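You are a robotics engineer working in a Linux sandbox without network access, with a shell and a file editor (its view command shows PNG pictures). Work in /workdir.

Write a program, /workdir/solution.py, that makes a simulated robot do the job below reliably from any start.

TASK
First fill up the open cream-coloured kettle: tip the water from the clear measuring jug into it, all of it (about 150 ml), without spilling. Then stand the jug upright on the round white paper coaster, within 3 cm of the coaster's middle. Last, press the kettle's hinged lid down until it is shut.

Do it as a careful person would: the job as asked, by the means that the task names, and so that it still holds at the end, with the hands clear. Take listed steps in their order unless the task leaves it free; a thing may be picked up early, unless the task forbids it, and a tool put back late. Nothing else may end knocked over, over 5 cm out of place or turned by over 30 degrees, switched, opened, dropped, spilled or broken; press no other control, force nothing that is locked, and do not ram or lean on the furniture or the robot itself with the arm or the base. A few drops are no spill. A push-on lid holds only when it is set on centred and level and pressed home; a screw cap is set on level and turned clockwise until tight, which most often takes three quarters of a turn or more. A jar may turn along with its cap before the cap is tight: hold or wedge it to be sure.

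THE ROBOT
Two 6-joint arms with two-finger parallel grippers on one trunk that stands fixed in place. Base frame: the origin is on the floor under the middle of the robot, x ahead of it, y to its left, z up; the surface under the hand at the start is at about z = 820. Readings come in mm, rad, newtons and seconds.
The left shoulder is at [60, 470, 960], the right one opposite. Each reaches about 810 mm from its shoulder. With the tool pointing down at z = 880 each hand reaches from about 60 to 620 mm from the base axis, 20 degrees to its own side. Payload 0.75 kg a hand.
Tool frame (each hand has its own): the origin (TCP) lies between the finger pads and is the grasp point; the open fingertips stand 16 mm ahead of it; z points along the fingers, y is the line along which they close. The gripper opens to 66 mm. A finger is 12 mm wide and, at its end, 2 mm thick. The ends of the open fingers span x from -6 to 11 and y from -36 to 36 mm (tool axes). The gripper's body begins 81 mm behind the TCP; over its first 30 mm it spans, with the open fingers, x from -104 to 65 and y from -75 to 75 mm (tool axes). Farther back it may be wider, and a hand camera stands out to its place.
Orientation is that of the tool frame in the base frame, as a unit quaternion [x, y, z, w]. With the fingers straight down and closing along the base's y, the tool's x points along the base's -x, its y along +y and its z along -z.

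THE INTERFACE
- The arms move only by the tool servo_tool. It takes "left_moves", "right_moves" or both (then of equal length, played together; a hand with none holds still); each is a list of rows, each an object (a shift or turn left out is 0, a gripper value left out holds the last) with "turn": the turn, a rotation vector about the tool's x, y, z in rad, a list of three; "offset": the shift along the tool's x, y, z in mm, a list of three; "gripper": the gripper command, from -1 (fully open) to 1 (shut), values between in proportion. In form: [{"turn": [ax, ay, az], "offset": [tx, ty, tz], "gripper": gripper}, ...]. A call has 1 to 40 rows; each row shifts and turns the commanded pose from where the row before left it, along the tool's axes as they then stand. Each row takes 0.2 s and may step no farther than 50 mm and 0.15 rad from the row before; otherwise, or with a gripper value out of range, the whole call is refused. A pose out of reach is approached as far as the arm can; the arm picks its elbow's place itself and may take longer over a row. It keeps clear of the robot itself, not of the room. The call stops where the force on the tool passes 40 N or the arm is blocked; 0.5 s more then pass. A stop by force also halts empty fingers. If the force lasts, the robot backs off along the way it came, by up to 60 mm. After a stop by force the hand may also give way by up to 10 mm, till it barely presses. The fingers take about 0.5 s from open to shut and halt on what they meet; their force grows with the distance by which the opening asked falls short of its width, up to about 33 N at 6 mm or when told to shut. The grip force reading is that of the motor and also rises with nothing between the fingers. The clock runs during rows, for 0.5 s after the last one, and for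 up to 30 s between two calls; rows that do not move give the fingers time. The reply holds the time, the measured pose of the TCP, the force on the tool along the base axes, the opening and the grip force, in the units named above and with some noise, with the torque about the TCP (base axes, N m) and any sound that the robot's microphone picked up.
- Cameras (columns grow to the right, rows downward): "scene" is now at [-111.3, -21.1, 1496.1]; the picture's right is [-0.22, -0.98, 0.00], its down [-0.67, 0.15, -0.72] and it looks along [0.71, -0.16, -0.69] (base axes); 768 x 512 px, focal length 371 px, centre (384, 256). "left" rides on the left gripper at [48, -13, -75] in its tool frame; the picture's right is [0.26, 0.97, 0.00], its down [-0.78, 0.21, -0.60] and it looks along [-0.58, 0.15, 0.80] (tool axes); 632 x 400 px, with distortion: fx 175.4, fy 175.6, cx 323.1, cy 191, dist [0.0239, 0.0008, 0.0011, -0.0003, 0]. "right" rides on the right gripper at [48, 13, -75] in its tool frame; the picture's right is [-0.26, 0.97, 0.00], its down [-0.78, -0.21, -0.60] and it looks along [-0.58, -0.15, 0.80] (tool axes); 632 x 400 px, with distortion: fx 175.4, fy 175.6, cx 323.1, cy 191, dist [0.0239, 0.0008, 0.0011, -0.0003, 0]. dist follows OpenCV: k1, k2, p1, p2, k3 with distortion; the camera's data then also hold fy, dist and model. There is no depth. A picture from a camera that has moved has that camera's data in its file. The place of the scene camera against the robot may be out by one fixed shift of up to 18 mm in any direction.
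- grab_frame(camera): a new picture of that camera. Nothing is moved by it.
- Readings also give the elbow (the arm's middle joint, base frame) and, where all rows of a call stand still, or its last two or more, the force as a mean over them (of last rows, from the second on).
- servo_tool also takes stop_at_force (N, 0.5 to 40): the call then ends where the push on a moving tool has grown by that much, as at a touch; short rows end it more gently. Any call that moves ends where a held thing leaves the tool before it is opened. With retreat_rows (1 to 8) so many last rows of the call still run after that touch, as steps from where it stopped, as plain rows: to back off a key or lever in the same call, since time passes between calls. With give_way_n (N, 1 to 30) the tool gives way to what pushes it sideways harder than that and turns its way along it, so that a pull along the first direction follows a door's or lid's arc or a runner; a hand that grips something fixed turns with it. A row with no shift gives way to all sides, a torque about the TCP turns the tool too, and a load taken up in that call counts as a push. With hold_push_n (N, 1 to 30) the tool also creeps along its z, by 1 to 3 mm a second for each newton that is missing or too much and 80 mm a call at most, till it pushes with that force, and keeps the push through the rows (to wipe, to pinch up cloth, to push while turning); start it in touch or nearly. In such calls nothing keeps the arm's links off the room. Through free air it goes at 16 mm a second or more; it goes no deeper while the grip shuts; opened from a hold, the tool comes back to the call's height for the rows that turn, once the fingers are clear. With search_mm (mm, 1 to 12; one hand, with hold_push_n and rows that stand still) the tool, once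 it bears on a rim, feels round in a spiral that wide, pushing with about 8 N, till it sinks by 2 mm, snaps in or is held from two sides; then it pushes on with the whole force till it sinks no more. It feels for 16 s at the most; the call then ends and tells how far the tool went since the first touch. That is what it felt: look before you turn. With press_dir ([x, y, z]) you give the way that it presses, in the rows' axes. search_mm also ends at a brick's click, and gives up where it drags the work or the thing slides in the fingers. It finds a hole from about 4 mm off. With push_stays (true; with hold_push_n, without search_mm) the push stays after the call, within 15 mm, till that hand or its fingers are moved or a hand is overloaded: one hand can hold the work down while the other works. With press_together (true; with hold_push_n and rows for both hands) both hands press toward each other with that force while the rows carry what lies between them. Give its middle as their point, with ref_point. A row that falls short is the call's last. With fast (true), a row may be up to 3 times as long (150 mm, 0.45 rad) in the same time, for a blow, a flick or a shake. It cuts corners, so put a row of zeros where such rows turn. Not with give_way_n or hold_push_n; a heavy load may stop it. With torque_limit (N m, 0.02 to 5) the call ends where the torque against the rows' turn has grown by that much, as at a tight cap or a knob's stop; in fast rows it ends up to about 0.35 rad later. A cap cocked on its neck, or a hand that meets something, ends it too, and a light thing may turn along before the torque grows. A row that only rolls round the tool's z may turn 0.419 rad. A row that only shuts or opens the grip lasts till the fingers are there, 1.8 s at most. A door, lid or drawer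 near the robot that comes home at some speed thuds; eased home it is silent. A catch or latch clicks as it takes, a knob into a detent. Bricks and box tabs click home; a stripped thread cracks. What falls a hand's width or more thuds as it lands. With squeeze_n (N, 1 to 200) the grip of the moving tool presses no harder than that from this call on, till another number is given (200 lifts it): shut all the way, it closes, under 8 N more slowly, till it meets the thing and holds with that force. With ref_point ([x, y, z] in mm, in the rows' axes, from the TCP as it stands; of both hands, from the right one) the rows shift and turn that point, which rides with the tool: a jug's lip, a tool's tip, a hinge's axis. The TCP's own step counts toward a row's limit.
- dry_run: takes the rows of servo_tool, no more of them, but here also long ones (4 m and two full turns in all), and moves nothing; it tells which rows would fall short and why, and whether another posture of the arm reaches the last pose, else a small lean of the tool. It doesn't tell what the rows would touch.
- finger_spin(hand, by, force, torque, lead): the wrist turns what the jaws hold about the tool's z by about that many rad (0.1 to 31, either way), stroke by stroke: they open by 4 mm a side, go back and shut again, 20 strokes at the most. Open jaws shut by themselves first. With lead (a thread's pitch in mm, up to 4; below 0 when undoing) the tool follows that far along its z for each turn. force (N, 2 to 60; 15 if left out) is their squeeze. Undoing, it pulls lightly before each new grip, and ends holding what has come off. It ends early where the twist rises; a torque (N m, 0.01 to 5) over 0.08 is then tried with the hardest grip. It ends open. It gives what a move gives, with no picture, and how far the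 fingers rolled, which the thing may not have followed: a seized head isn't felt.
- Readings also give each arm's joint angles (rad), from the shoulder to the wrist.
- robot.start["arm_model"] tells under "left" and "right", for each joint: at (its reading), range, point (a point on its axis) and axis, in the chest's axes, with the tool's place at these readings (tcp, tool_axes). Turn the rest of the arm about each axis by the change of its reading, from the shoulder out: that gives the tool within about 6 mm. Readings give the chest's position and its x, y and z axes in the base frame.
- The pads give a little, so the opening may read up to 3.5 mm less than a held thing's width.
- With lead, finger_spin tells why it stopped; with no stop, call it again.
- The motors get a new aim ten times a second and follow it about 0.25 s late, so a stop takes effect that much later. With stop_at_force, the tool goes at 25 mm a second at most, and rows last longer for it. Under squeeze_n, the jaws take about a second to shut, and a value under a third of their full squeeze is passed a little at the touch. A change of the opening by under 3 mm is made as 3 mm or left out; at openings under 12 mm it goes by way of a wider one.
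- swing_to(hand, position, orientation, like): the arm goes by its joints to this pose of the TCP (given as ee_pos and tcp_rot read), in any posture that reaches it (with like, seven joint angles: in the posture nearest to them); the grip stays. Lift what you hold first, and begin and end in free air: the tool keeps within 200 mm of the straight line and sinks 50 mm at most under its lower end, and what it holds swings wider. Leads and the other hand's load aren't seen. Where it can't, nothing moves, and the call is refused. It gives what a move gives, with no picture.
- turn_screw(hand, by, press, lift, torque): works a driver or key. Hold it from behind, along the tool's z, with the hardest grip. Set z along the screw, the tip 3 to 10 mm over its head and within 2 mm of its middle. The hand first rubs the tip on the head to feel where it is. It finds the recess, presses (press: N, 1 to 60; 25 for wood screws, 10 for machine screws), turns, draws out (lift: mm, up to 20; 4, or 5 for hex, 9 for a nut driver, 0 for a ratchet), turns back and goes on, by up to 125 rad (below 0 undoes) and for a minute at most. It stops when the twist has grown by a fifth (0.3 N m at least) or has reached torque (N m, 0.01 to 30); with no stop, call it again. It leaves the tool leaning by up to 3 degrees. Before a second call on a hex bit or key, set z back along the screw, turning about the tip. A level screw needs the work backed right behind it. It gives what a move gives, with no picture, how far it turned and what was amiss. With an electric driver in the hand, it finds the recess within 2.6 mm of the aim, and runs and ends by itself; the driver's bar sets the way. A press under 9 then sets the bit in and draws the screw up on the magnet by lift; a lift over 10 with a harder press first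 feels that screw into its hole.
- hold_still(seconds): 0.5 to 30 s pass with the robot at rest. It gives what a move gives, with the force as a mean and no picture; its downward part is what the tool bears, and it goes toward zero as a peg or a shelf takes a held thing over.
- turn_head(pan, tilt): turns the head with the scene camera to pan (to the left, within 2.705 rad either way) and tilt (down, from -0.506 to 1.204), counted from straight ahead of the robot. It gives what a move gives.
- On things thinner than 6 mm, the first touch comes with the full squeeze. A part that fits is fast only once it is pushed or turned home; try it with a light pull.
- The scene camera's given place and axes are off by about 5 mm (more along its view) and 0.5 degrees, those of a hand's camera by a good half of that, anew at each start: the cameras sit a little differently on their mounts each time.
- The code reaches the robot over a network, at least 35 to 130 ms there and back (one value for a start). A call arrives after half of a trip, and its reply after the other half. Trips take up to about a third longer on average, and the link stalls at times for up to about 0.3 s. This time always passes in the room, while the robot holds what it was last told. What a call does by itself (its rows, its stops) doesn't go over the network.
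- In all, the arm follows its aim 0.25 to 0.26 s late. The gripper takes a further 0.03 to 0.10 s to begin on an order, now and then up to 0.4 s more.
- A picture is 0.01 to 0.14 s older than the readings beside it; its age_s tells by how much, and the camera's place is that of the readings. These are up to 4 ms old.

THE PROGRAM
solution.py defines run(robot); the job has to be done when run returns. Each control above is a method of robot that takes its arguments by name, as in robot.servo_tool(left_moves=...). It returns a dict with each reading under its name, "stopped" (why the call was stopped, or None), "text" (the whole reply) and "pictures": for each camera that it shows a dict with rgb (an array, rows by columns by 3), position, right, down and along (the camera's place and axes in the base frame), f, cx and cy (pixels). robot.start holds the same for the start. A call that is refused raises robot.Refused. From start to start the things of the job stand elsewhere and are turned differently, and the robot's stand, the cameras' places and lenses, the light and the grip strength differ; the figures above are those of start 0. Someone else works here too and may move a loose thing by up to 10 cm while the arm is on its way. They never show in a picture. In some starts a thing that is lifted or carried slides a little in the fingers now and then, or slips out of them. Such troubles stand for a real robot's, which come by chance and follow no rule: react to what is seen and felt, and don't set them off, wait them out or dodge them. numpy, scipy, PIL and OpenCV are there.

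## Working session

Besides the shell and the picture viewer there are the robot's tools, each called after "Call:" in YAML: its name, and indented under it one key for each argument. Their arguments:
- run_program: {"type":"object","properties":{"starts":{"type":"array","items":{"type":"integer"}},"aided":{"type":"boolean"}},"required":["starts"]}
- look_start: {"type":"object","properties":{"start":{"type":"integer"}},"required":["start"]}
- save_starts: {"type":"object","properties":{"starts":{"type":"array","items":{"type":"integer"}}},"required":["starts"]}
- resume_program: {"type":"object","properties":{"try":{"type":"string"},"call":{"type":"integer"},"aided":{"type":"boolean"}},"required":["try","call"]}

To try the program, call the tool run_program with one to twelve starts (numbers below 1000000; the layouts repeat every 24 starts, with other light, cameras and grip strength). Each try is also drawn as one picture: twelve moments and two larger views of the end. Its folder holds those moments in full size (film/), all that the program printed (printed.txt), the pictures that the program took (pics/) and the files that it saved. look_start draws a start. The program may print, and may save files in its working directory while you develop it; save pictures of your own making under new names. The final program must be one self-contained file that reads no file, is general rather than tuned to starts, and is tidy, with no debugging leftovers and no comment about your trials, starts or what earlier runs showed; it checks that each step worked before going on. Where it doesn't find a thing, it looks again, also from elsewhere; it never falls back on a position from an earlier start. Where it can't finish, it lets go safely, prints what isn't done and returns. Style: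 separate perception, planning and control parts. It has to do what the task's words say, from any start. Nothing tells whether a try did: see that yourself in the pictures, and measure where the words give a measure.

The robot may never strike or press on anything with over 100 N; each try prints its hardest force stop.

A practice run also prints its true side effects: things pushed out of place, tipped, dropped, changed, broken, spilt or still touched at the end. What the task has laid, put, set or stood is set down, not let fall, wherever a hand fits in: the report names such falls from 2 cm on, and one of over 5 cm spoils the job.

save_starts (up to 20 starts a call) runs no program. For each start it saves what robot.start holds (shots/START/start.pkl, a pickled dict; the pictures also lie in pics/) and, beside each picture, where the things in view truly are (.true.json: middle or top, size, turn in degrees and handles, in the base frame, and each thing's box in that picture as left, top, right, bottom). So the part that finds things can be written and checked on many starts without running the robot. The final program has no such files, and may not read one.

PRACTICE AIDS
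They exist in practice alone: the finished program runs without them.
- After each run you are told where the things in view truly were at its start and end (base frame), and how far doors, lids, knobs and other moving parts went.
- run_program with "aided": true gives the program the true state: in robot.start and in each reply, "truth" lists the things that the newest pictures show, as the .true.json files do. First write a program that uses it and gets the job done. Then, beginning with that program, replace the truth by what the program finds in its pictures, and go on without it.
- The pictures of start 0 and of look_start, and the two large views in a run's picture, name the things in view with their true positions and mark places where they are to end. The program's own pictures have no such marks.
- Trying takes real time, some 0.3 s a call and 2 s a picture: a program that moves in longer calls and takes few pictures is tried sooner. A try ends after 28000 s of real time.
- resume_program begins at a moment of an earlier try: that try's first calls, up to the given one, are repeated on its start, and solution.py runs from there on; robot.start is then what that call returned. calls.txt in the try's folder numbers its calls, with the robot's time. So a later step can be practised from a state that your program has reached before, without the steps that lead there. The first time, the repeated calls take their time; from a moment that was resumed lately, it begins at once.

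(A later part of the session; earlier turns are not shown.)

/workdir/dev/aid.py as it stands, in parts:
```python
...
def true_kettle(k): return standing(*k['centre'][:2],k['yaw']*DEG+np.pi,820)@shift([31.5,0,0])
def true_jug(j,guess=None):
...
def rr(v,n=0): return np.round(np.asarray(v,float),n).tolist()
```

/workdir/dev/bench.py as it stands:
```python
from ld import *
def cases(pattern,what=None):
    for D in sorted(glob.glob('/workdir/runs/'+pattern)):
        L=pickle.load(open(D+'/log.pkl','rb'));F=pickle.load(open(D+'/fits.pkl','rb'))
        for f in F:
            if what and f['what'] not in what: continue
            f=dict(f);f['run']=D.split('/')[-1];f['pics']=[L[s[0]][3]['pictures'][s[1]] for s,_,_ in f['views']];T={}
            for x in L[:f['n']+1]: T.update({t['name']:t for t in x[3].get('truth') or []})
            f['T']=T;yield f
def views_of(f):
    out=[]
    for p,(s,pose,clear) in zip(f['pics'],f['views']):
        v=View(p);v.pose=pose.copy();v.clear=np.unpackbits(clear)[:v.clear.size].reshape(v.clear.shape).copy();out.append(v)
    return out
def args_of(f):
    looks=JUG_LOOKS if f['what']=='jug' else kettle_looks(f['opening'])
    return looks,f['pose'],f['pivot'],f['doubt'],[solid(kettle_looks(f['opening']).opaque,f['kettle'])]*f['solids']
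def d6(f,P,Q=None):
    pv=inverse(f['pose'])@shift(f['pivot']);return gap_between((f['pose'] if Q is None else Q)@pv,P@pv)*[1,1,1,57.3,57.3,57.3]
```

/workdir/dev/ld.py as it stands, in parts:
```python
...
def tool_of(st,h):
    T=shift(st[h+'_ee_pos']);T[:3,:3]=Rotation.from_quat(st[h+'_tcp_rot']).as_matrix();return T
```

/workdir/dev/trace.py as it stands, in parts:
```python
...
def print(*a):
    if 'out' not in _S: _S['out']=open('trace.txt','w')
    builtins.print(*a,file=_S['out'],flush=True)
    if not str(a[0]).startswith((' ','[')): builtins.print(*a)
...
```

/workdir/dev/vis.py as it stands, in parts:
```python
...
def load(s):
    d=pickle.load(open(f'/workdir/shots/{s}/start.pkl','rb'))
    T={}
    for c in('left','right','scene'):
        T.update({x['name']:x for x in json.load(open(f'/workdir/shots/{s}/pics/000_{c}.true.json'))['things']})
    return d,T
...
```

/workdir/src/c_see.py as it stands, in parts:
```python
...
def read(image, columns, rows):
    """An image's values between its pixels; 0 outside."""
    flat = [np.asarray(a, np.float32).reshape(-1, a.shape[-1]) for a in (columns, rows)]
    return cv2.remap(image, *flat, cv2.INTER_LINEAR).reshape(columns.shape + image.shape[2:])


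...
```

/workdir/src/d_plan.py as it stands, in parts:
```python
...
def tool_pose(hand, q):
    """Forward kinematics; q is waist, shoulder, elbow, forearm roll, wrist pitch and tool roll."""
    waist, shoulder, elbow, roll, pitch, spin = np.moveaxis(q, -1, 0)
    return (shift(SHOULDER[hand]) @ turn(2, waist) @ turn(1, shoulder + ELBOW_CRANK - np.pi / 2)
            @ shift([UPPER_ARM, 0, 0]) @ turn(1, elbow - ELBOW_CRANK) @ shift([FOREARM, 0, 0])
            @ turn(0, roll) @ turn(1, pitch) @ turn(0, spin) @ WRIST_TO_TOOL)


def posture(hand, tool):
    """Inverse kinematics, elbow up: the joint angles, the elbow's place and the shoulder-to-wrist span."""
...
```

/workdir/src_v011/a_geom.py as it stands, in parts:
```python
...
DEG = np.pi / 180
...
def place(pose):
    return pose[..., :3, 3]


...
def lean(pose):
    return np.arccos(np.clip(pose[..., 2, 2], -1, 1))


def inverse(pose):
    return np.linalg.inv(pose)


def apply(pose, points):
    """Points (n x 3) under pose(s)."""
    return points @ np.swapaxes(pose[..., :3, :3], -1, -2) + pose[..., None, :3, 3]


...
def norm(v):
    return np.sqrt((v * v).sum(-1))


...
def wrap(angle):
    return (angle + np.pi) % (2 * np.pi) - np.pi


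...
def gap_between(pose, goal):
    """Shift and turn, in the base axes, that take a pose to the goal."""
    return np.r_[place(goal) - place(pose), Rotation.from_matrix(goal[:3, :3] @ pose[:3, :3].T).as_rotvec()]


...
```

View /workdir/dev/m1.png

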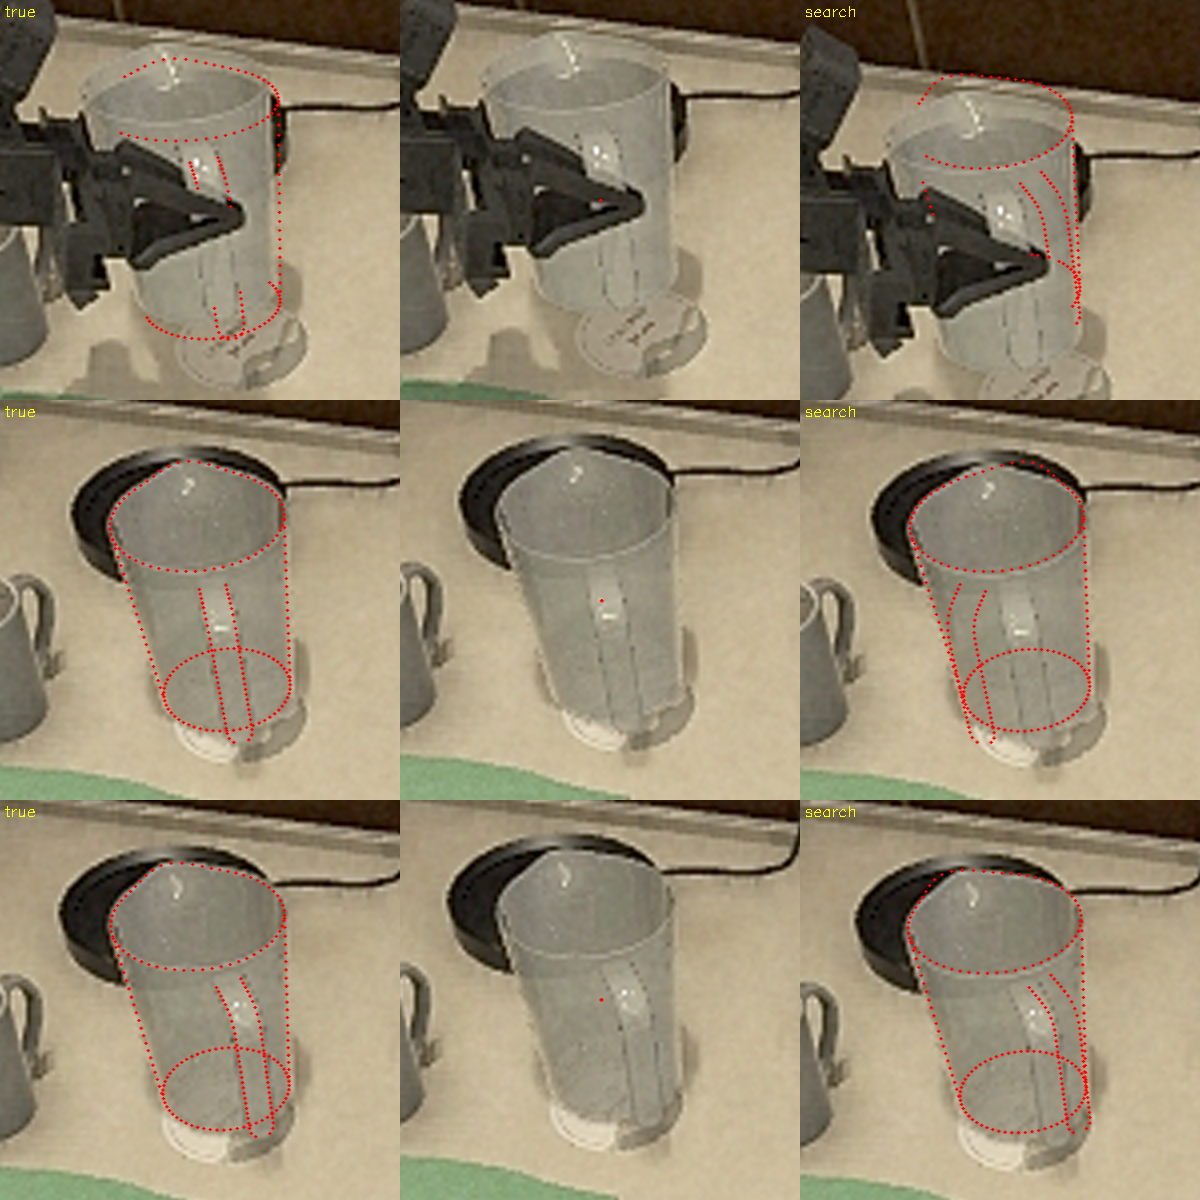

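```bash
cd /workdir/dev && cat > j1.py <<'E'
from bench import *
rows=[]
for D in sorted(glob.glob('/workdir/runs/01[12]_*')+glob.glob('/workdir/runs/01[3-9]_*')):
    run=D.split('/')[-1];L=pickle.load(open(D+'/log.pkl','rb'))
    for f in cases(run,('jug','kettle')):
        if len(f['views'])>1 or f['views'][0][0][1]=='scene' or f['q']<0.33: continue
        i,h=f['views'][0][0];st=next(x[3] for x in L[i::-1] if 'left_ee_pos' in x[3]);R=tool_of(st,h);p=f['pics'][0]
        C=np.eye(4);C[:3]=np.transpose([p[k] for k in("right","down","along","position")])
        T={t['name']:t for t in L[i][3].get('truth') or []}
        name='measuring jug' if f['what']=='jug' else 'kettle'
        if name not in T: continue
        held=st[h+'_grip_width']<15
        Tt=true_kettle(T[name]) if name=='kettle' else true_jug(T[name],f['found'] if held else None)
        tool=Tt@inverse(f['found'])@f['views'][0][1]@inverse(C)@R
        rows.append(dict(run=run,n=i,h=h,tag=f['tag'],what=f['what'],held=held,R=R,true=tool,q=f['q'],jug=Tt if held else None,lag=None))
pickle.dump(rows,open('j1.pkl','wb'))
for r in rows:
    if r['run'] in sys.argv[1:]:
        q=posture(r['h'],r['R'])[0];dq=wrap(posture(r['h'],r['true'])[0]-q)
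        print(r['run'],r['n'],r['h'],'%-12s'%r['tag'],r['what'][0],'H' if r['held'] else '-','q',rr(q/DEG),'dq',rr(dq/DEG,1),'cart',rr(gap_between(r['R'],r['true'])*[1,1,1,57,57,57]))
E
python3 j1.py 012_start6 012_start4 012_start2
```

```text
012_start2 4 left reach_for_jug j - q [-97.0, 27.0, 110.0, 76.0, 87.0, -138.0] dq [-0.3, -1.3, 2.3, 1.2, -2.1, -2.2] cart [-2.0, 1.0, -1.0, -2.0, 1.0, -2.0]
012_start2 6 left steer_in     j - q [-97.0, 29.0, 110.0, 76.0, 88.0, -137.0] dq [-0.3, -1.4, 2.6, 1.3, -2.3, -2.5] cart [-1.0, 2.0, -2.0, -2.0, 1.0, -2.0]
012_start2 8 left steer_in     j - q [-94.0, 29.0, 109.0, 77.0, 86.0, -137.0] dq [-0.3, -1.2, 2.2, 1.3, -2.1, -2.5] cart [-2.0, 0.0, -2.0, -2.0, 1.0, -2.0]
012_start2 10 left steer_in     j - q [-87.0, 30.0, 109.0, 83.0, 81.0, -137.0] dq [-0.1, -0.8, 1.5, 1.3, -2.6, -2.4] cart [-2.0, -3.0, -3.0, -2.0, 1.0, -2.0]
012_start2 12 left steer_in     j H q [-86.0, 30.0, 109.0, 83.0, 81.0, -137.0] dq [-0.5, 0.0, 0.4, 0.4, -0.7, -1.8] cart [-4.0, -3.0, -2.0, -1.0, 0.0, -1.0]
012_start2 14 left steer_in     j H q [-87.0, 26.0, 109.0, 82.0, 81.0, -133.0] dq [-0.6, -0.7, 0.6, -0.7, -2.1, -2.6] cart [-5.0, -3.0, -4.0, -3.0, 2.0, -1.0]
012_start2 17 left carry        j H q [-90.0, 18.0, 82.0, 73.0, 59.0, -94.0] dq [-0.2, -0.3, -0.9, -4.9, -0.6, 2.1] cart [-8.0, -1.0, -4.0, 0.0, 4.0, -1.0]
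012_start2 21 right post_observer k - q [22.0, -23.0, 115.0, 36.0, 61.0, -127.0] dq [0.8, -1.6, 2.0, -1.4, -2.0, 1.9] cart [-4.0, -3.0, -4.0, -0.0, -0.0, -2.0]
012_start2 23 left post_observer j H q [-67.0, 9.0, 86.0, -74.0, 36.0, 39.0] dq [-0.6, -0.5, 3.2, -7.8, -1.0, 9.2] cart [-7.0, 0.0, -5.0, -3.0, -1.0, -1.0]
012_start2 25 right post_observer k - q [22.0, -23.0, 116.0, 36.0, 61.0, -127.0] dq [0.9, -1.7, 2.2, -1.5, -2.2, 2.1] cart [-4.0, -2.0, -5.0, -0.0, -0.0, -2.0]
012_start2 27 left post_observer j H q [-64.0, 12.0, 85.0, -84.0, 39.0, 38.0] dq [1.2, 2.0, -1.5, -1.0, 7.2, 2.2] cart [-8.0, 1.0, -5.0, -0.0, 0.0, -6.0]
012_start2 29 right post_observer k - q [22.0, -23.0, 116.0, 36.0, 61.0, -127.0] dq [1.0, -1.6, 2.1, -1.6, -2.2, 2.2] cart [-4.0, -2.0, -5.0, -0.0, -0.0, -2.0]
012_start2 31 left post_observer j H q [-60.0, 14.0, 81.0, -90.0, 45.0, 30.0] dq [1.1, 2.0, -0.9, -3.2, 6.6, 3.5] cart [-6.0, 2.0, -3.0, -2.0, 0.0, -5.0]
012_start2 33 right post_observer k - q [22.0, -23.0, 116.0, 36.0, 61.0, -127.0] dq [1.1, -1.5, 2.0, -1.6, -2.2, 2.3] cart [-4.0, -2.0, -5.0, -0.0, -0.0, -2.0]
012_start2 35 left post_observer j H q [-57.0, 16.0, 79.0, -97.0, 47.0, 24.0] dq [1.6, 3.3, -2.3, -3.0, 9.4, 3.5] cart [-5.0, 3.0, -2.0, -4.0, -0.0, -7.0]
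012_start2 37 right post_observer k - q [22.0, -23.0, 116.0, 36.0, 61.0, -127.0] dq [1.0, -1.5, 1.9, -1.6, -2.1, 2.3] cart [-4.0, -2.0, -5.0, -0.0, -0.0, -2.0]
012_start2 39 left post_observer j H q [-53.0, 20.0, 73.0, -99.0, 50.0, 11.0] dq [1.6, 3.9, -2.1, -5.9, 10.0, 5.0] cart [-3.0, 4.0, -2.0, -6.0, 0.0, -7.0]
012_start2 41 right post_observer k - q [22.0, -23.0, 116.0, 36.0, 61.0, -127.0] dq [1.0, -1.6, 1.9, -1.6, -2.0, 2.2] cart [-4.0, -2.0, -4.0, -0.0, -0.0, -2.0]
012_start2 45 right post_observer k - q [22.0, -23.0, 116.0, 36.0, 61.0, -127.0] dq [0.9, -1.6, 2.0, -1.5, -2.0, 2.2] cart [-4.0, -2.0, -5.0, -0.0, -0.0, -2.0]
012_start2 63 right shut_lid     k - q [36.0, 10.0, 71.0, 20.0, 91.0, -9.0] dq [1.5, 1.2, -1.4, -2.8, -0.2, 3.3] cart [3.0, 5.0, -4.0, -2.0, -1.0, -2.0]
012_start4 4 right reach_for_jug j - q [91.0, 41.0, 84.0, -80.0, 84.0, 123.0] dq [1.3, 0.9, -2.4, -1.5, 1.0, -1.4] cart [-10.0, 12.0, 9.0, -0.0, -2.0, 2.0]
012_start4 6 right steer_in     j - q [84.0, 43.0, 81.0, -81.0, 79.0, 123.0] dq [1.2, 1.0, -2.3, -1.2, 0.8, -2.5] cart [-9.0, 13.0, 6.0, -1.0, -2.0, 2.0]
012_start4 8 right steer_in     j - q [82.0, 44.0, 80.0, -82.0, 77.0, 123.0] dq [1.5, 1.7, -3.5, -0.7, 1.8, -3.6] cart [-10.0, 14.0, 6.0, -2.0, -2.0, 1.0]
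012_start4 10 right steer_in     j - q [76.0, 46.0, 78.0, -86.0, 71.0, 124.0] dq [1.7, 1.4, -2.3, -0.6, 1.4, -2.8] cart [-12.0, 13.0, 2.0, -2.0, -1.0, 1.0]
012_start4 15 right steer_in     j H q [76.0, 46.0, 79.0, -86.0, 71.0, 124.0] dq [1.6, 0.2, 0.7, -3.6, 0.2, 1.5] cart [-12.0, 12.0, 5.0, -0.0, -3.0, 3.0]
012_start4 18 right steer_in     j H q [76.0, 41.0, 78.0, -84.0, 72.0, 119.0] dq [1.3, -0.4, 1.8, -4.4, -1.0, 1.1] cart [-10.0, 11.0, 5.0, -1.0, -3.0, 4.0]
012_start4 21 right carry        j H q [85.0, -18.0, 114.0, -74.0, 106.0, 72.0] dq [2.6, -0.4, 1.4, -2.1, 1.1, 3.1] cart [-8.0, 3.0, 3.0, 1.0, -3.0, 1.0]
012_start4 25 left post_observer k - q [-45.0, 13.0, 117.0, -127.0, 59.0, 7.0] dq [-0.8, -0.5, 2.6, -5.2, 2.0, 3.4] cart [-4.0, 5.0, 2.0, -3.0, 1.0, 2.0]
012_start4 27 right post_observer j H q [68.0, -17.0, 120.0, -77.0, 98.0, 62.0] dq [3.7, -2.7, 4.9, -5.0, -0.7, 3.3] cart [-10.0, 4.0, 4.0, -1.0, -5.0, 5.0]
012_start4 29 left post_observer k - q [-45.0, 14.0, 117.0, -127.0, 59.0, 7.0] dq [-0.9, -0.6, 2.6, -5.4, 1.6, 3.4] cart [-4.0, 4.0, 2.0, -3.0, 1.0, 2.0]
012_start4 31 right post_observer j H q [67.0, -13.0, 115.0, -78.0, 99.0, 49.0] dq [3.2, -2.8, 3.8, -3.8, -0.9, 2.3] cart [-10.0, 4.0, 7.0, -0.0, -4.0, 5.0]
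012_start4 33 left post_observer k - q [-46.0, 14.0, 118.0, -127.0, 59.0, 7.0] dq [-1.1, -0.8, 2.5, -5.5, 1.2, 3.3] cart [-4.0, 3.0, 3.0, -2.0, 1.0, 2.0]
012_start4 35 right post_observer j H q [67.0, -7.0, 105.0, -79.0, 102.0, 34.0] dq [3.6, -4.6, 5.8, -4.3, -2.5, 2.5] cart [-13.0, 2.0, 8.0, -0.0, -5.0, 6.0]
012_start4 37 left post_observer k - q [-46.0, 14.0, 118.0, -127.0, 59.0, 7.0] dq [-1.2, -0.7, 2.3, -5.5, 0.9, 3.3] cart [-4.0, 2.0, 3.0, -2.0, 1.0, 2.0]
012_start4 39 right post_observer j H q [66.0, -2.0, 99.0, -81.0, 103.0, 22.0] dq [3.1, -4.3, 4.6, -2.8, -2.3, 1.8] cart [-13.0, 1.0, 10.0, 1.0, -3.0, 5.0]
012_start4 41 left post_observer k - q [-46.0, 14.0, 118.0, -127.0, 59.0, 7.0] dq [-1.2, -0.8, 2.3, -5.3, 0.8, 3.0] cart [-4.0, 2.0, 4.0, -2.0, 1.0, 2.0]
012_start4 43 right post_observer j H q [65.0, 4.0, 89.0, -83.0, 103.0, 6.0] dq [3.1, -4.9, 5.1, -2.3, -4.2, 1.1] cart [-13.0, 5.0, 12.0, 0.0, -3.0, 7.0]
012_start4 45 left post_observer k - q [-46.0, 14.0, 118.0, -127.0, 59.0, 8.0] dq [-1.6, -1.6, 1.7, -5.0, -1.3, 1.2] cart [-3.0, -0.0, 8.0, -1.0, 2.0, 3.0]
012_start4 49 left post_observer k - q [-46.0, 14.0, 118.0, -127.0, 59.0, 7.0] dq [-1.9, -1.9, 1.3, -5.0, -2.6, 0.6] cart [-3.0, -2.0, 10.0, -1.0, 2.0, 3.0]
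012_start4 54 right carry        j H q [77.0, 41.0, 81.0, -93.0, 74.0, 124.0] dq [1.1, -0.9, 0.5, 1.1, -2.9, -0.3] cart [-12.0, 11.0, -3.0, 0.0, 2.0, 3.0]
012_start4 68 left reach_for_jug j - q [-89.0, 36.0, 92.0, 79.0, 84.0, -127.0] dq [0.6, -2.4, 4.4, 0.7, -3.5, -5.5] cart [3.0, 8.0, -4.0, -4.0, 1.0, -1.0]
012_start4 70 left steer_in     j - q [-84.0, 39.0, 89.0, 82.0, 84.0, -124.0] dq [0.6, -1.9, 3.6, 0.2, -3.3, -5.6] cart [3.0, 6.0, -5.0, -4.0, 1.0, -1.0]
012_start4 72 left steer_in     j - q [-81.0, 39.0, 89.0, 84.0, 82.0, -124.0] dq [0.6, -1.4, 2.9, 0.5, -2.8, -6.0] cart [3.0, 5.0, -6.0, -5.0, 1.0, -1.0]
012_start4 74 left steer_in     j - q [-75.0, 41.0, 88.0, 87.0, 76.0, -123.0] dq [0.9, -0.6, 1.6, 0.3, -2.9, -5.3] cart [5.0, 3.0, -8.0, -5.0, 1.0, -0.0]
012_start4 76 left steer_in     j H q [-75.0, 41.0, 88.0, 87.0, 76.0, -123.0] dq [0.4, 0.5, -0.8, -1.5, -0.5, -1.4] cart [3.0, 1.0, -6.0, -2.0, 1.0, 1.0]
012_start4 78 left steer_in     j H q [-75.0, 37.0, 88.0, 86.0, 77.0, -118.0] dq [0.3, 0.2, -0.9, -1.8, -0.2, -2.4] cart [2.0, 1.0, -3.0, -3.0, 1.0, 2.0]
012_start4 80 left carry        j H q [-43.0, 49.0, 60.0, 95.0, 34.0, -103.0] dq [0.2, 0.4, -1.0, -2.6, 0.4, -1.4] cart [2.0, 3.0, -1.0, -3.0, 1.0, 2.0]
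012_start4 93 right shut_lid     k - q [61.0, 13.0, 67.0, -23.0, 100.0, 28.0] dq [0.8, 1.7, -3.4, -2.6, 2.3, -1.6] cart [4.0, 3.0, 9.0, -2.0, -2.0, 1.0]
012_start6 4 left reach_for_jug j - q [-77.0, 16.0, 110.0, 75.0, 68.0, -122.0] dq [1.2, -2.4, 4.6, -2.2, -3.1, -4.3] cart [-3.0, 21.0, -16.0, -3.0, 4.0, 2.0]
012_start6 7 left reach_for_jug j - q [-82.0, 26.0, 110.0, 91.0, 77.0, -132.0] dq [1.5, -2.9, 5.5, -2.3, -3.7, -6.2] cart [4.0, 28.0, -16.0, -4.0, 5.0, 2.0]
012_start6 9 left steer_in     j - q [-77.0, 29.0, 108.0, 96.0, 75.0, -132.0] dq [1.6, -2.4, 5.0, -2.0, -3.4, -6.5] cart [3.0, 26.0, -16.0, -5.0, 4.0, 2.0]
012_start6 11 left steer_in     j - q [-73.0, 31.0, 106.0, 98.0, 73.0, -132.0] dq [1.6, -1.8, 4.7, -1.7, -3.1, -7.5] cart [3.0, 25.0, -18.0, -5.0, 4.0, 2.0]
012_start6 13 left steer_in     j - q [-66.0, 34.0, 102.0, 102.0, 67.0, -131.0] dq [1.8, -0.8, 3.0, -2.0, -2.9, -7.2] cart [5.0, 21.0, -20.0, -6.0, 4.0, 3.0]
012_start6 18 left steer_in     j H q [-67.0, 34.0, 102.0, 102.0, 67.0, -130.0] dq [1.6, 0.9, 0.2, -4.8, 0.7, -5.6] cart [8.0, 24.0, -18.0, -6.0, 3.0, 6.0]
012_start6 20 left steer_in     j H q [-67.0, 29.0, 102.0, 99.0, 67.0, -126.0] dq [1.7, 0.5, 0.7, -4.4, 0.1, -6.2] cart [8.0, 23.0, -18.0, -6.0, 3.0, 6.0]
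012_start6 23 left carry        j H q [-60.0, 6.0, 71.0, -52.0, 55.0, 23.0] dq [0.5, -2.0, 2.8, -2.7, -1.7, -6.6] cart [-0.0, 7.0, 6.0, -0.0, 8.0, 3.0]
012_start6 27 right post_observer k - q [92.0, -36.0, 142.0, -62.0, 54.0, 33.0] dq [1.2, 0.5, -1.1, 2.2, 4.7, 1.3] cart [0.0, -9.0, -1.0, -1.0, 1.0, -4.0]
012_start6 29 left post_observer j H q [-56.0, 4.0, 94.0, -76.0, 60.0, 51.0] dq [1.0, -0.3, -1.4, 0.1, 1.4, -9.2] cart [5.0, 4.0, 11.0, 3.0, 7.0, 2.0]
012_start6 31 right post_observer k - q [92.0, -36.0, 142.0, -62.0, 54.0, 33.0] dq [1.5, 0.4, -0.8, 1.8, 4.9, 1.7] cart [-0.0, -9.0, -1.0, -1.0, 1.0, -4.0]
012_start6 33 left post_observer j H q [-54.0, 8.0, 88.0, -78.0, 64.0, 39.0] dq [1.1, -0.1, -2.9, 1.7, 2.2, -11.1] cart [6.0, 5.0, 14.0, 4.0, 7.0, 1.0]
012_start6 35 right post_observer k - q [92.0, -36.0, 142.0, -62.0, 54.0, 33.0] dq [1.3, 0.3, -0.7, 1.9, 4.6, 1.6] cart [0.0, -9.0, -1.0, -1.0, 1.0, -4.0]
012_start6 37 left post_observer j H q [-52.0, 12.0, 80.0, -79.0, 68.0, 26.0] dq [1.3, -1.5, 0.0, -1.4, 0.2, -8.2] cart [7.0, 9.0, 17.0, 2.0, 7.0, 3.0]
012_start6 39 right post_observer k - q [92.0, -36.0, 143.0, -63.0, 54.0, 33.0] dq [1.2, 0.2, -0.7, 2.0, 4.5, 1.3] cart [0.0, -10.0, -1.0, -1.0, 1.0, -4.0]
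012_start6 41 left post_observer j H q [-50.0, 17.0, 71.0, -80.0, 72.0, 14.0] dq [1.4, -0.7, -1.3, -1.5, 1.0, -9.6] cart [7.0, 8.0, 19.0, 2.0, 8.0, 2.0]
012_start6 43 right post_observer k - q [92.0, -36.0, 143.0, -63.0, 54.0, 33.0] dq [1.3, 0.1, -0.7, 2.0, 4.6, 1.4] cart [0.0, -10.0, -1.0, -1.0, 1.0, -4.0]
012_start6 45 left post_observer j H q [-47.0, 25.0, 58.0, -82.0, 75.0, -2.0] dq [1.5, 2.2, -6.2, -1.8, 4.2, -11.9] cart [5.0, 9.0, 21.0, 3.0, 8.0, -2.0]
012_start6 47 right post_observer k - q [92.0, -36.0, 143.0, -63.0, 54.0, 33.0] dq [1.2, 0.1, -0.7, 2.1, 4.6, 1.3] cart [0.0, -10.0, -1.0, -1.0, 1.0, -4.0]
012_start6 51 right post_observer k - q [92.0, -36.0, 143.0, -63.0, 54.0, 33.0] dq [0.4, -0.6, -0.5, 2.5, 3.8, 0.3] cart [2.0, -11.0, -1.0, -1.0, 2.0, -4.0]
012_start6 56 left carry        j H q [-4.0, 18.0, 112.0, -93.0, 59.0, 125.0] dq [0.6, -1.5, -0.4, 0.1, -5.5, -11.8] cart [16.0, 15.0, 4.0, -1.0, 8.0, 9.0]
```

```bash
cd /workdir/dev && cat > j2.py <<'E'
from ld import *
from scipy.optimize import minimize
rows=pickle.load(open('j1.pkl','rb'))
def jac(h,R):
    q=posture(h,R)[0];T=tool_pose(h,q)
    return np.array([gap_between(T,tool_pose(h,q+1e-4*e))/1e-4 for e in np.eye(6)]).T
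for r in rows:
    r['J']=jac(r['h'],r['R']);r['e']=gap_between(r['R'],r['true']);r['qq']=posture(r['h'],r['R'])[0]
    r['tau']=np.zeros(6)
    if r['held']:
        c=apply(r['jug'],np.array([[-10,0,60.]]))[0]-place(r['true']);F=np.array([0,0,-1.]);r['tau']=r['J'].T@np.r_[F,np.cross(c,F)]/100
groups={}
for r in rows: groups.setdefault((r['run'],r['h']),[]).append(r)
def stations(rs):
    out=[]
    for r in rs: out=[o for o in out if norm(o['qq']-r['qq'])>0.4 or o['held']!=r['held']]+[r]
    return out
def predict(past,r,p,c):
    S=np.diag((p[:6]*DEG)**2);N=np.diag(np.r_[[p[6]]*3,[p[7]*DEG]*3]**2)
    A=np.concatenate([o['J'] for o in past]);y=np.concatenate([o['e']-o['J']@(c*o['tau']) for o in past])
    d=S@A.T@np.linalg.solve(A@S@A.T+np.kron(np.eye(len(past)),N),y)
    return r['J']@(d+c*r['tau'])
tests=[]
for g in groups.values():
    for i,r in enumerate(g):
        if i and norm(r['qq']-g[i-1]['qq'])>0.6: tests.append((stations(g[:i]),r))
def rep(name,f):
    for tag,sel in (('held',lambda r:r['held']),('empty',lambda r:not r['held'])):
        E=np.array([r['e']-f(past,r) for past,r in tests if sel(r)]);a,b=norm(E[:,:3]),norm(E[:,3:])/DEG
        print('%-10s %-6s n%d pos rms %.1f max %.1f  rot rms %.1f max %.1f'%(name,tag,len(E),np.sqrt((a**2).mean()),a.max(),np.sqrt((b**2).mean()),b.max()))
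rep('zero',lambda p,r:0);rep('carry',lambda p,r:p[-1]['e'])
p0=np.array([1,1,1,2,2,3,3,2.]);rep('joint',lambda past,r:predict(past,r,p0,np.zeros(6)))
rep('lastonly',lambda past,r:predict(past[-1:],r,p0,np.zeros(6)))
def loss(x): return sum((((r['e']-predict(past,r,np.r_[np.exp(x[:7]),2],x[7:]*DEG))*[1,1,1,150,150,150])**2).sum() for past,r in tests)/len(tests)+((x[:7]-np.log(p0[:7]))**2).sum()
o=minimize(loss,np.r_[np.log(p0[:7]),np.zeros(6)]);print(np.exp(o.x[:7]).round(2),o.x[7:].round(2))
rep('tuned',lambda past,r:predict(past,r,np.r_[np.exp(o.x[:7]),2],o.x[7:]*DEG))
rep('tuned0',lambda past,r:predict(past,r,np.r_[np.exp(o.x[:7]),2],o.x[7:]*0))
E
python3 j2.py
```

```text
zero       held   n43 pos rms 13.0 max 28.1  rot rms 6.1 max 12.0
zero       empty  n26 pos rms 12.8 max 32.7  rot rms 3.7 max 6.1
carry      held   n43 pos rms 11.9 max 30.4  rot rms 5.9 max 18.1
carry      empty  n26 pos rms 51.0 max 245.4  rot rms 16.2 max 78.5
joint      held   n43 pos rms 8.5 max 18.2  rot rms 5.2 max 13.8
joint      empty  n26 pos rms 50.3 max 245.7  rot rms 6.4 max 28.9
lastonly   held   n43 pos rms 10.9 max 29.1  rot rms 5.2 max 13.0
lastonly   empty  n26 pos rms 50.4 max 245.7  rot rms 6.7 max 28.9
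[0.63 0.24 0.35 1.02 0.59 1.1  8.21] [ 0.   -0.05  0.14  0.24  0.57  0.  ]
tuned      held   n43 pos rms 8.0 max 17.8  rot rms 5.2 max 13.1
tuned      empty  n26 pos rms 12.8 max 33.7  rot rms 3.7 max 11.4
tuned0     held   n43 pos rms 8.7 max 19.8  rot rms 5.2 max 13.0
tuned0     empty  n26 pos rms 12.8 max 33.7  rot rms 3.7 max 11.4
```

```bash
cd /workdir/dev && sed -i "s/^groups={}/rows=[r for r in rows if norm(r['e'][:3])<40 and norm(r['e'][3:])<15*DEG]\ngroups={}/" j2.py && cat >> j2.py <<'E'
for past,r in tests:
    if r['held']:
        pe=predict(past,r,np.r_[np.exp(o.x[:7]),2],o.x[7:]*DEG);k=[1,1,1,57,57,57]
        print(r['run'],r['n'],r['h'],'tilt',rr(lean(r['jug'])/DEG),'e',rr(r['e']*k),'rest',rr((r['e']-pe)*k),'tau',rr(r['tau'][3:],1))
E
python3 j2.py
```

```text
zero       held   n43 pos rms 13.0 max 28.1  rot rms 6.1 max 12.0
zero       empty  n26 pos rms 12.8 max 32.7  rot rms 3.7 max 6.1
carry      held   n43 pos rms 11.9 max 30.4  rot rms 5.9 max 18.1
carry      empty  n26 pos rms 17.0 max 37.7  rot rms 5.1 max 12.1
joint      held   n43 pos rms 8.5 max 18.2  rot rms 5.2 max 13.8
joint      empty  n26 pos rms 14.4 max 36.3  rot rms 3.0 max 5.1
lastonly   held   n43 pos rms 10.9 max 29.1  rot rms 5.2 max 13.0
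lastonly   empty  n26 pos rms 14.9 max 36.3  rot rms 3.6 max 6.9
[0.54 0.23 0.3  1.65 0.8  2.63 5.82] [ 0.   -0.05  0.12  0.39  0.63 -0.15]
tuned      held   n43 pos rms 7.5 max 16.8  rot rms 5.1 max 14.0
tuned      empty  n26 pos rms 12.4 max 33.6  rot rms 2.8 max 4.6
tuned0     held   n43 pos rms 8.3 max 18.9  rot rms 5.1 max 13.9
tuned0     empty  n26 pos rms 12.5 max 33.6  rot rms 2.8 max 4.6
011_start0 18 right tilt 37.0 e [3.0, -11.0, -4.0, 2.0, 1.0, -2.0] rest [1.0, -6.0, -2.0, 3.0, 1.0, -2.0] tau [1.7, -0.1, -0.4]
011_start0 46 right tilt 5.0 e [5.0, -6.0, 1.0, 0.0, -1.0, -3.0] rest [-2.0, -0.0, 1.0, 1.0, -2.0, -2.0] tau [1.4, -0.5, -0.8]
011_start0 72 left tilt 3.0 e [0.0, -11.0, 3.0, 2.0, 1.0, -1.0] rest [3.0, -4.0, 2.0, 1.0, 1.0, 1.0] tau [-1.8, -0.8, -0.8]
011_start1 22 right tilt 41.0 e [2.0, -3.0, -9.0, -4.0, 7.0, 5.0] rest [2.0, -3.0, -2.0, 1.0, 5.0, 3.0] tau [0.5, 0.6, -0.3]
011_start1 50 right tilt 5.0 e [1.0, -5.0, -14.0, -5.0, 3.0, 5.0] rest [1.0, -3.0, -5.0, 0.0, -0.0, 4.0] tau [1.5, -0.8, -0.8]
011_start1 75 left tilt 2.0 e [2.0, -6.0, 2.0, 1.0, -0.0, 0.0] rest [4.0, -1.0, -1.0, 1.0, 0.0, 1.0] tau [-1.5, -0.5, -0.8]
011_start12 16 left tilt 2.0 e [-2.0, 8.0, -4.0, -1.0, 0.0, -3.0] rest [0.0, 8.0, -0.0, -2.0, 1.0, -2.0] tau [0.9, -1.3, -0.8]
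011_start12 95 left tilt 0.0 e [-2.0, 2.0, -8.0, -1.0, -2.0, 0.0] rest [-1.0, 2.0, -4.0, -3.0, -1.0, 0.0] tau [1.2, -0.5, -0.8]
011_start12 42 right tilt 39.0 e [1.0, 1.0, 4.0, -5.0, 6.0, 6.0] rest [-0.0, 4.0, 5.0, -6.0, 2.0, 7.0] tau [-0.8, -0.6, 0.4]
011_start12 70 right tilt 5.0 e [3.0, -6.0, 3.0, 2.0, 5.0, 0.0] rest [2.0, -3.0, 3.0, 2.0, 1.0, 1.0] tau [-0.5, -0.7, 0.8]
011_start14 16 left tilt 1.0 e [1.0, 4.0, -0.0, -1.0, 0.0, -4.0] rest [1.0, 5.0, -0.0, 0.0, -0.0, -2.0] tau [-0.7, 0.1, 0.0]
011_start14 44 left tilt 45.0 e [5.0, 9.0, 0.0, 1.0, 3.0, 8.0] rest [4.0, 6.0, 3.0, -1.0, 3.0, 7.0] tau [-0.5, 0.9, 0.4]
011_start14 72 left tilt 2.0 e [-1.0, 9.0, -5.0, -1.0, 0.0, 1.0] rest [-1.0, 4.0, -2.0, -3.0, -1.0, 0.0] tau [-0.1, -1.6, 0.9]
011_start3 17 left tilt 38.0 e [-4.0, -5.0, -10.0, 6.0, -2.0, -9.0] rest [-7.0, -9.0, -5.0, 5.0, -1.0, -8.0] tau [0.7, 0.7, -0.4]
011_start5 19 left tilt 39.0 e [-15.0, 2.0, 2.0, 1.0, -2.0, -4.0] rest [-1.0, 6.0, 4.0, 0.0, -1.0, -3.0] tau [0.0, 1.4, -0.4]
011_start5 47 left tilt 7.0 e [-18.0, -3.0, -17.0, 4.0, -1.0, -1.0] rest [-10.0, 8.0, -11.0, 2.0, -0.0, -0.0] tau [1.0, -1.1, -0.9]
011_start8 45 left tilt 42.0 e [-11.0, -9.0, 1.0, 0.0, -1.0, -4.0] rest [-3.0, -2.0, 3.0, -1.0, -1.0, -3.0] tau [-0.4, 1.5, 0.3]
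011_start8 73 left tilt 2.0 e [-11.0, -8.0, -9.0, -0.0, -1.0, -5.0] rest [-4.0, 4.0, -6.0, -1.0, -2.0, -3.0] tau [-0.2, -1.4, 0.8]
011_start8 21 right tilt 2.0 e [7.0, -5.0, -6.0, 4.0, 2.0, -5.0] rest [2.0, 2.0, 1.0, 2.0, -1.0, -3.0] tau [-0.1, -1.6, -0.9]
011_start9 17 left tilt 35.0 e [-7.0, 8.0, 4.0, -0.0, -1.0, -3.0] rest [4.0, 9.0, 8.0, -1.0, -0.0, -3.0] tau [0.4, 1.1, -0.4]
011_start9 45 left tilt 4.0 e [-13.0, 5.0, -11.0, -3.0, 1.0, -3.0] rest [-8.0, 13.0, -4.0, -6.0, 1.0, -2.0] tau [1.5, -1.2, -0.8]
012_start10 18 right tilt 36.0 e [1.0, 1.0, 9.0, -3.0, -7.0, 7.0] rest [-1.0, 0.0, 4.0, -2.0, -6.0, 6.0] tau [1.8, -0.1, -0.4]
012_start10 51 right tilt 3.0 e [4.0, 5.0, 7.0, -1.0, 1.0, 4.0] rest [4.0, 1.0, 1.0, 1.0, 2.0, 3.0] tau [1.7, -0.4, -0.8]
012_start11 20 left tilt 41.0 e [-2.0, 2.0, -3.0, -1.0, 0.0, 0.0] rest [2.0, 0.0, 1.0, -2.0, -1.0, 1.0] tau [0.3, 1.1, -0.3]
012_start11 26 left tilt 47.0 e [-3.0, 4.0, 1.0, -5.0, 0.0, 5.0] rest [-4.0, 2.0, 2.0, -5.0, -0.0, 5.0] tau [0.4, -0.5, -0.3]
012_start11 53 left tilt 2.0 e [2.0, -2.0, -4.0, -1.0, -1.0, 1.0] rest [3.0, -3.0, -2.0, -2.0, -1.0, 1.0] tau [0.5, -1.7, -0.8]
012_start13 99 left tilt 3.0 e [-1.0, -10.0, -0.0, 2.0, -1.0, -0.0] rest [4.0, -2.0, -0.0, 1.0, -1.0, 2.0] tau [-1.3, -1.6, -0.8]
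012_start13 43 right tilt 40.0 e [8.0, -20.0, -18.0, -2.0, 9.0, -1.0] rest [8.0, -8.0, -1.0, -0.0, 4.0, 1.0] tau [1.6, -0.5, -0.4]
012_start13 76 right tilt 9.0 e [15.0, -16.0, -18.0, -5.0, -7.0, 5.0] rest [4.0, -1.0, -2.0, -2.0, -12.0, 7.0] tau [1.6, -0.3, -0.8]
012_start2 17 left tilt 10.0 e [-8.0, -1.0, -4.0, 0.0, 4.0, -1.0] rest [-3.0, 0.0, -2.0, 2.0, 2.0, -0.0] tau [-1.9, -0.3, -0.8]
012_start2 23 left tilt 42.0 e [-7.0, 0.0, -5.0, -3.0, -1.0, -1.0] rest [-4.0, 0.0, -4.0, -3.0, -2.0, -1.0] tau [0.7, 0.4, -0.4]
012_start3 17 left tilt 7.0 e [11.0, 4.0, -5.0, 2.0, -4.0, 3.0] rest [8.0, 1.0, -6.0, 1.0, -4.0, 3.0] tau [-1.8, -0.5, -0.8]
012_start3 23 left tilt 46.0 e [-6.0, 2.0, -7.0, -3.0, -1.0, 6.0] rest [-8.0, -3.0, 2.0, -5.0, 1.0, 6.0] tau [1.7, -0.3, -0.3]
012_start3 50 left tilt 3.0 e [-3.0, -5.0, -5.0, 2.0, -4.0, -2.0] rest [4.0, -5.0, -3.0, 1.0, -2.0, -0.0] tau [1.1, -1.0, -0.8]
012_start4 21 right tilt 30.0 e [-8.0, 3.0, 3.0, 1.0, -3.0, 1.0] rest [-7.0, -2.0, 0.0, 2.0, -3.0, -1.0] tau [1.9, -0.2, -0.5]
012_start4 54 right tilt 4.0 e [-12.0, 11.0, -3.0, 0.0, 2.0, 3.0] rest [-2.0, -0.0, -7.0, 1.0, 3.0, -0.0] tau [1.3, -0.9, -0.8]
012_start4 80 left tilt 4.0 e [2.0, 3.0, -1.0, -3.0, 1.0, 2.0] rest [4.0, 2.0, 0.0, -0.0, -0.0, 1.0] tau [-1.7, -0.7, -0.8]
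012_start6 23 left tilt 40.0 e [-0.0, 7.0, 6.0, -0.0, 8.0, 3.0] rest [1.0, 5.0, 3.0, 0.0, 1.0, 3.0] tau [0.8, 1.0, -0.4]
012_start6 29 left tilt 46.0 e [5.0, 4.0, 11.0, 3.0, 7.0, 2.0] rest [-1.0, 3.0, 3.0, 3.0, 0.0, -0.0] tau [1.3, 0.1, -0.3]
012_start6 56 left tilt 9.0 e [16.0, 15.0, 4.0, -1.0, 8.0, 9.0] rest [6.0, 6.0, -4.0, 3.0, 4.0, 3.0] tau [0.9, -0.8, -0.7]
012_start7 17 right tilt 20.0 e [5.0, -9.0, -9.0, 3.0, 4.0, 0.0] rest [7.0, -4.0, 5.0, 1.0, 1.0, 2.0] tau [1.6, -0.0, -0.7]
012_start7 50 right tilt 5.0 e [8.0, -13.0, -12.0, 3.0, 3.0, 3.0] rest [5.0, -5.0, -3.0, 2.0, 0.0, 6.0] tau [1.7, -0.8, -0.8]
012_start7 74 left tilt 1.0 e [4.0, -5.0, -3.0, -0.0, -0.0, 2.0] rest [6.0, -5.0, 0.0, -1.0, -1.0, 2.0] tau [-1.3, -1.6, -0.8]
```

```bash
cd /workdir/dev && cat > j3.py <<'E'
exec(open('j2.py').read().split("rep('zero'")[0])
for r in rows:
    c=apply(r['R'],np.array([[-8,0,-115.]]))[0]-place(r['R']);F=np.array([0,0,-1.]);r['hand']=r['J'].T@np.r_[F,np.cross(c,F)]/100
    if r['held'] and (r['tag']=='carry' and lean(r['jug'])<0.2 and r['n']>40 or lean(r['jug'])>1.3): r['tau']=r['tau']*0.6
def known(r,x):
    t=r['tau']+x[0]*r['hand']
    return DEG*(x[1:7]*t+np.r_[0,0,0,x[7:10]]*np.tanh(t/0.15))
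def pred(past,r,x):
    p=np.exp(x[:7]);S=np.diag((p[:6]*DEG)**2);N=np.diag(np.r_[[p[6]]*3,[2*DEG]*3]**2)
    A=np.concatenate([o['J'] for o in past]);y=np.concatenate([o['e']-o['J']@known(o,x[7:]) for o in past])
    d=S@A.T@np.linalg.solve(A@S@A.T+np.kron(np.eye(len(past)),N),y)
    return r['J']@(d+known(r,x[7:]))
p0=np.log([.6,.4,.4,1.6,1.2,2.5,6])
def loss(x): return sum(np.sqrt(30+(((r['e']-pred(past,r,x))*[1,1,1,150,150,150])**2).sum()) for past,r in tests)/len(tests)+0.1*((x[:7]-p0)**2).sum()
o=minimize(loss,np.r_[p0,1.5,np.zeros(6),.5,.5,.5]);print(np.exp(o.x[:7]).round(2),o.x[7:].round(2))
rep('backlash',lambda past,r:pred(past,r,o.x))
E
python3 j3.py; grep -h -A1 "locate jug x1" ../runs/012_*/trace.txt | grep -B1 -A0 "TRUE jug-belief" | head -70; grep -h lid_raised ../runs/012_*/trace.txt | paste - -
```

```text
[0.59 0.26 0.29 1.77 0.83 2.98 6.06] [ 0.14  0.   -0.07  0.14  0.27 -0.49  2.18  0.13  0.99 -1.22]
backlash   held   n43 pos rms 7.7 max 17.1  rot rms 5.0 max 13.9
backlash   empty  n26 pos rms 12.3 max 33.6  rot rms 2.8 max 4.7
      52 locate jug x1 q0.44 [3.1, -0.8, 3.2, -1.5, -0.9, 0.4]
        TRUE jug-belief [-8.7, 6.8, 2.5, 0.9, 1.7, 4.1] z 56.2 tilt 3.0
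--
      76 locate jug x1 q0.50 [5.8, -5.0, 5.0, 0.7, -0.1, -0.4]
        TRUE jug-belief [-8.4, 12.5, -2.4, 2.0, 0.9, 0.7] z 56.0 tilt 3.0
--
      54 locate jug x1 q0.44 [2.8, -11.0, 0.4, -0.1, -0.3, 0.4]
        TRUE jug-belief [-0.3, 8.9, -4.1, -0.8, -0.3, 0.7] z 52.5 tilt 2.0
--
      17 locate jug x1 q0.53 [0.4, 0.1, 1.4, -0.5, -0.9, 0.2]
        TRUE jug-belief [2.1, -11.8, -3.2, -1.8, -2.4, -1.2] z 43.9 tilt 4.0
--
      77 locate jug x1 q0.51 [-3.5, -14.8, -10.5, 0.4, 0.1, 0.1]
        TRUE jug-belief [2.3, -7.1, -15.0, -2.8, 8.2, 3.8] z 23.4 tilt 9.0
--
      100 locate jug x1 q0.44 [4.2, -0.9, 7.8, 0.3, -0.9, -0.2]
        TRUE jug-belief [-3.2, -8.0, -4.8, 0.7, -0.5, -0.2] z 55.8 tilt 3.0
--
      51 locate jug x1 q0.35 [4.0, -4.2, -4.8, 2.0, 0.8, -0.9]
        TRUE jug-belief [-7.1, 7.4, -0.6, 3.6, -0.1, -5.1] z 53.6 tilt 5.0
--
      51 locate jug x1 q0.50 [-1.0, -3.7, 1.0, 1.1, -1.2, -0.3]
        TRUE jug-belief [3.5, -2.4, 0.4, 1.2, -2.3, -2.0] z 56.1 tilt 3.0
--
      55 locate jug x1 q0.47 [-10.8, 4.0, -6.0, -0.6, -2.4, 0.5]
        TRUE jug-belief [-2.9, 8.1, 4.6, 1.4, -2.8, 3.1] z 48.5 tilt 4.0
--
      81 locate jug x1 q0.41 [1.5, -8.6, -2.2, -1.1, -0.2, 0.4]
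        TRUE jug-belief [-4.1, 6.8, -4.8, -2.4, 1.4, 1.3] z 44.9 tilt 4.0
--
      57 locate jug x1 q0.40 [-1.7, 11.7, 3.8, 0.1, -0.2, -0.1]
        TRUE jug-belief [-4.6, 11.1, -11.6, -1.5, 8.4, 8.7] z 47.7 tilt 9.0
--
      51 locate jug x1 q0.46 [-0.3, -8.1, -4.4, 0.2, 0.7, 0.0]
        TRUE jug-belief [-1.6, 1.0, -4.1, 2.8, 2.6, 3.3] z 41.7 tilt 5.0
--
      75 locate jug x1 q0.32 [0.0, 2.2, 1.2, -0.6, -0.3, 0.1]
        TRUE jug-belief [1.5, -6.7, -4.8, 0.1, 0.1, 1.7] z 49.4 tilt 1.0
      lid_raised 0.72	      lid_raised 0.13
      lid_raised 0.60	      lid_raised 0.30
      lid_raised 0.52	      lid_raised 0.11
      lid_raised 0.70	      lid_raised 0.15
      lid_raised 0.46	      lid_raised 0.15
      lid_raised 0.57	      lid_raised 0.29
      lid_raised 0.47	      lid_raised 0.11
```

```bash
cd /workdir/dev && cat > s2.py <<'E'
from bench import *
ims=[];C=[]
for D in sorted(glob.glob('/workdir/runs/01[1-9]_*')):
    run=D.split('/')[-1];F=list(cases(run))
    for i,f in enumerate(F):
        if f['what']=='jug' and len(f['views'])==1 and f['views'][0][0][1]=='scene' and f['tag'] in('put','carry') and lean(f['pose'])<0.3:
            h=[g for g in F[:i] if g['what']=='jug' and g['views'][0][0][1]!='scene'][-1];w=[g for g in F[i:] if g['what']=='world']
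            C.append((f,h,w[0]['state'] if w else F[i-1]['state']))
pickle.dump(C,open('s2.pkl','wb'));print(len(C))
for f,h,s in C:
    if s['coaster'] is not None and norm((place(s['coaster'])-place(f['pose']))[:2])<30:
        im=h['pics'][0]['rgb'][:,:,::-1].copy();im=(255*(im/255.)**0.75).astype(np.uint8);cv2.putText(im,f['run'],(4,20),0,0.7,(0,255,255),2);ims.append(cv2.resize(im,(474,300),interpolation=cv2.INTER_AREA))
ims=ims[:16]+[ims[0]*0]*(16-len(ims))
cv2.imwrite('m1.png',np.vstack([np.hstack(ims[i:i+4]) for i in range(0,16,4)]))
E
python3 s2.py
```

```text
27
```

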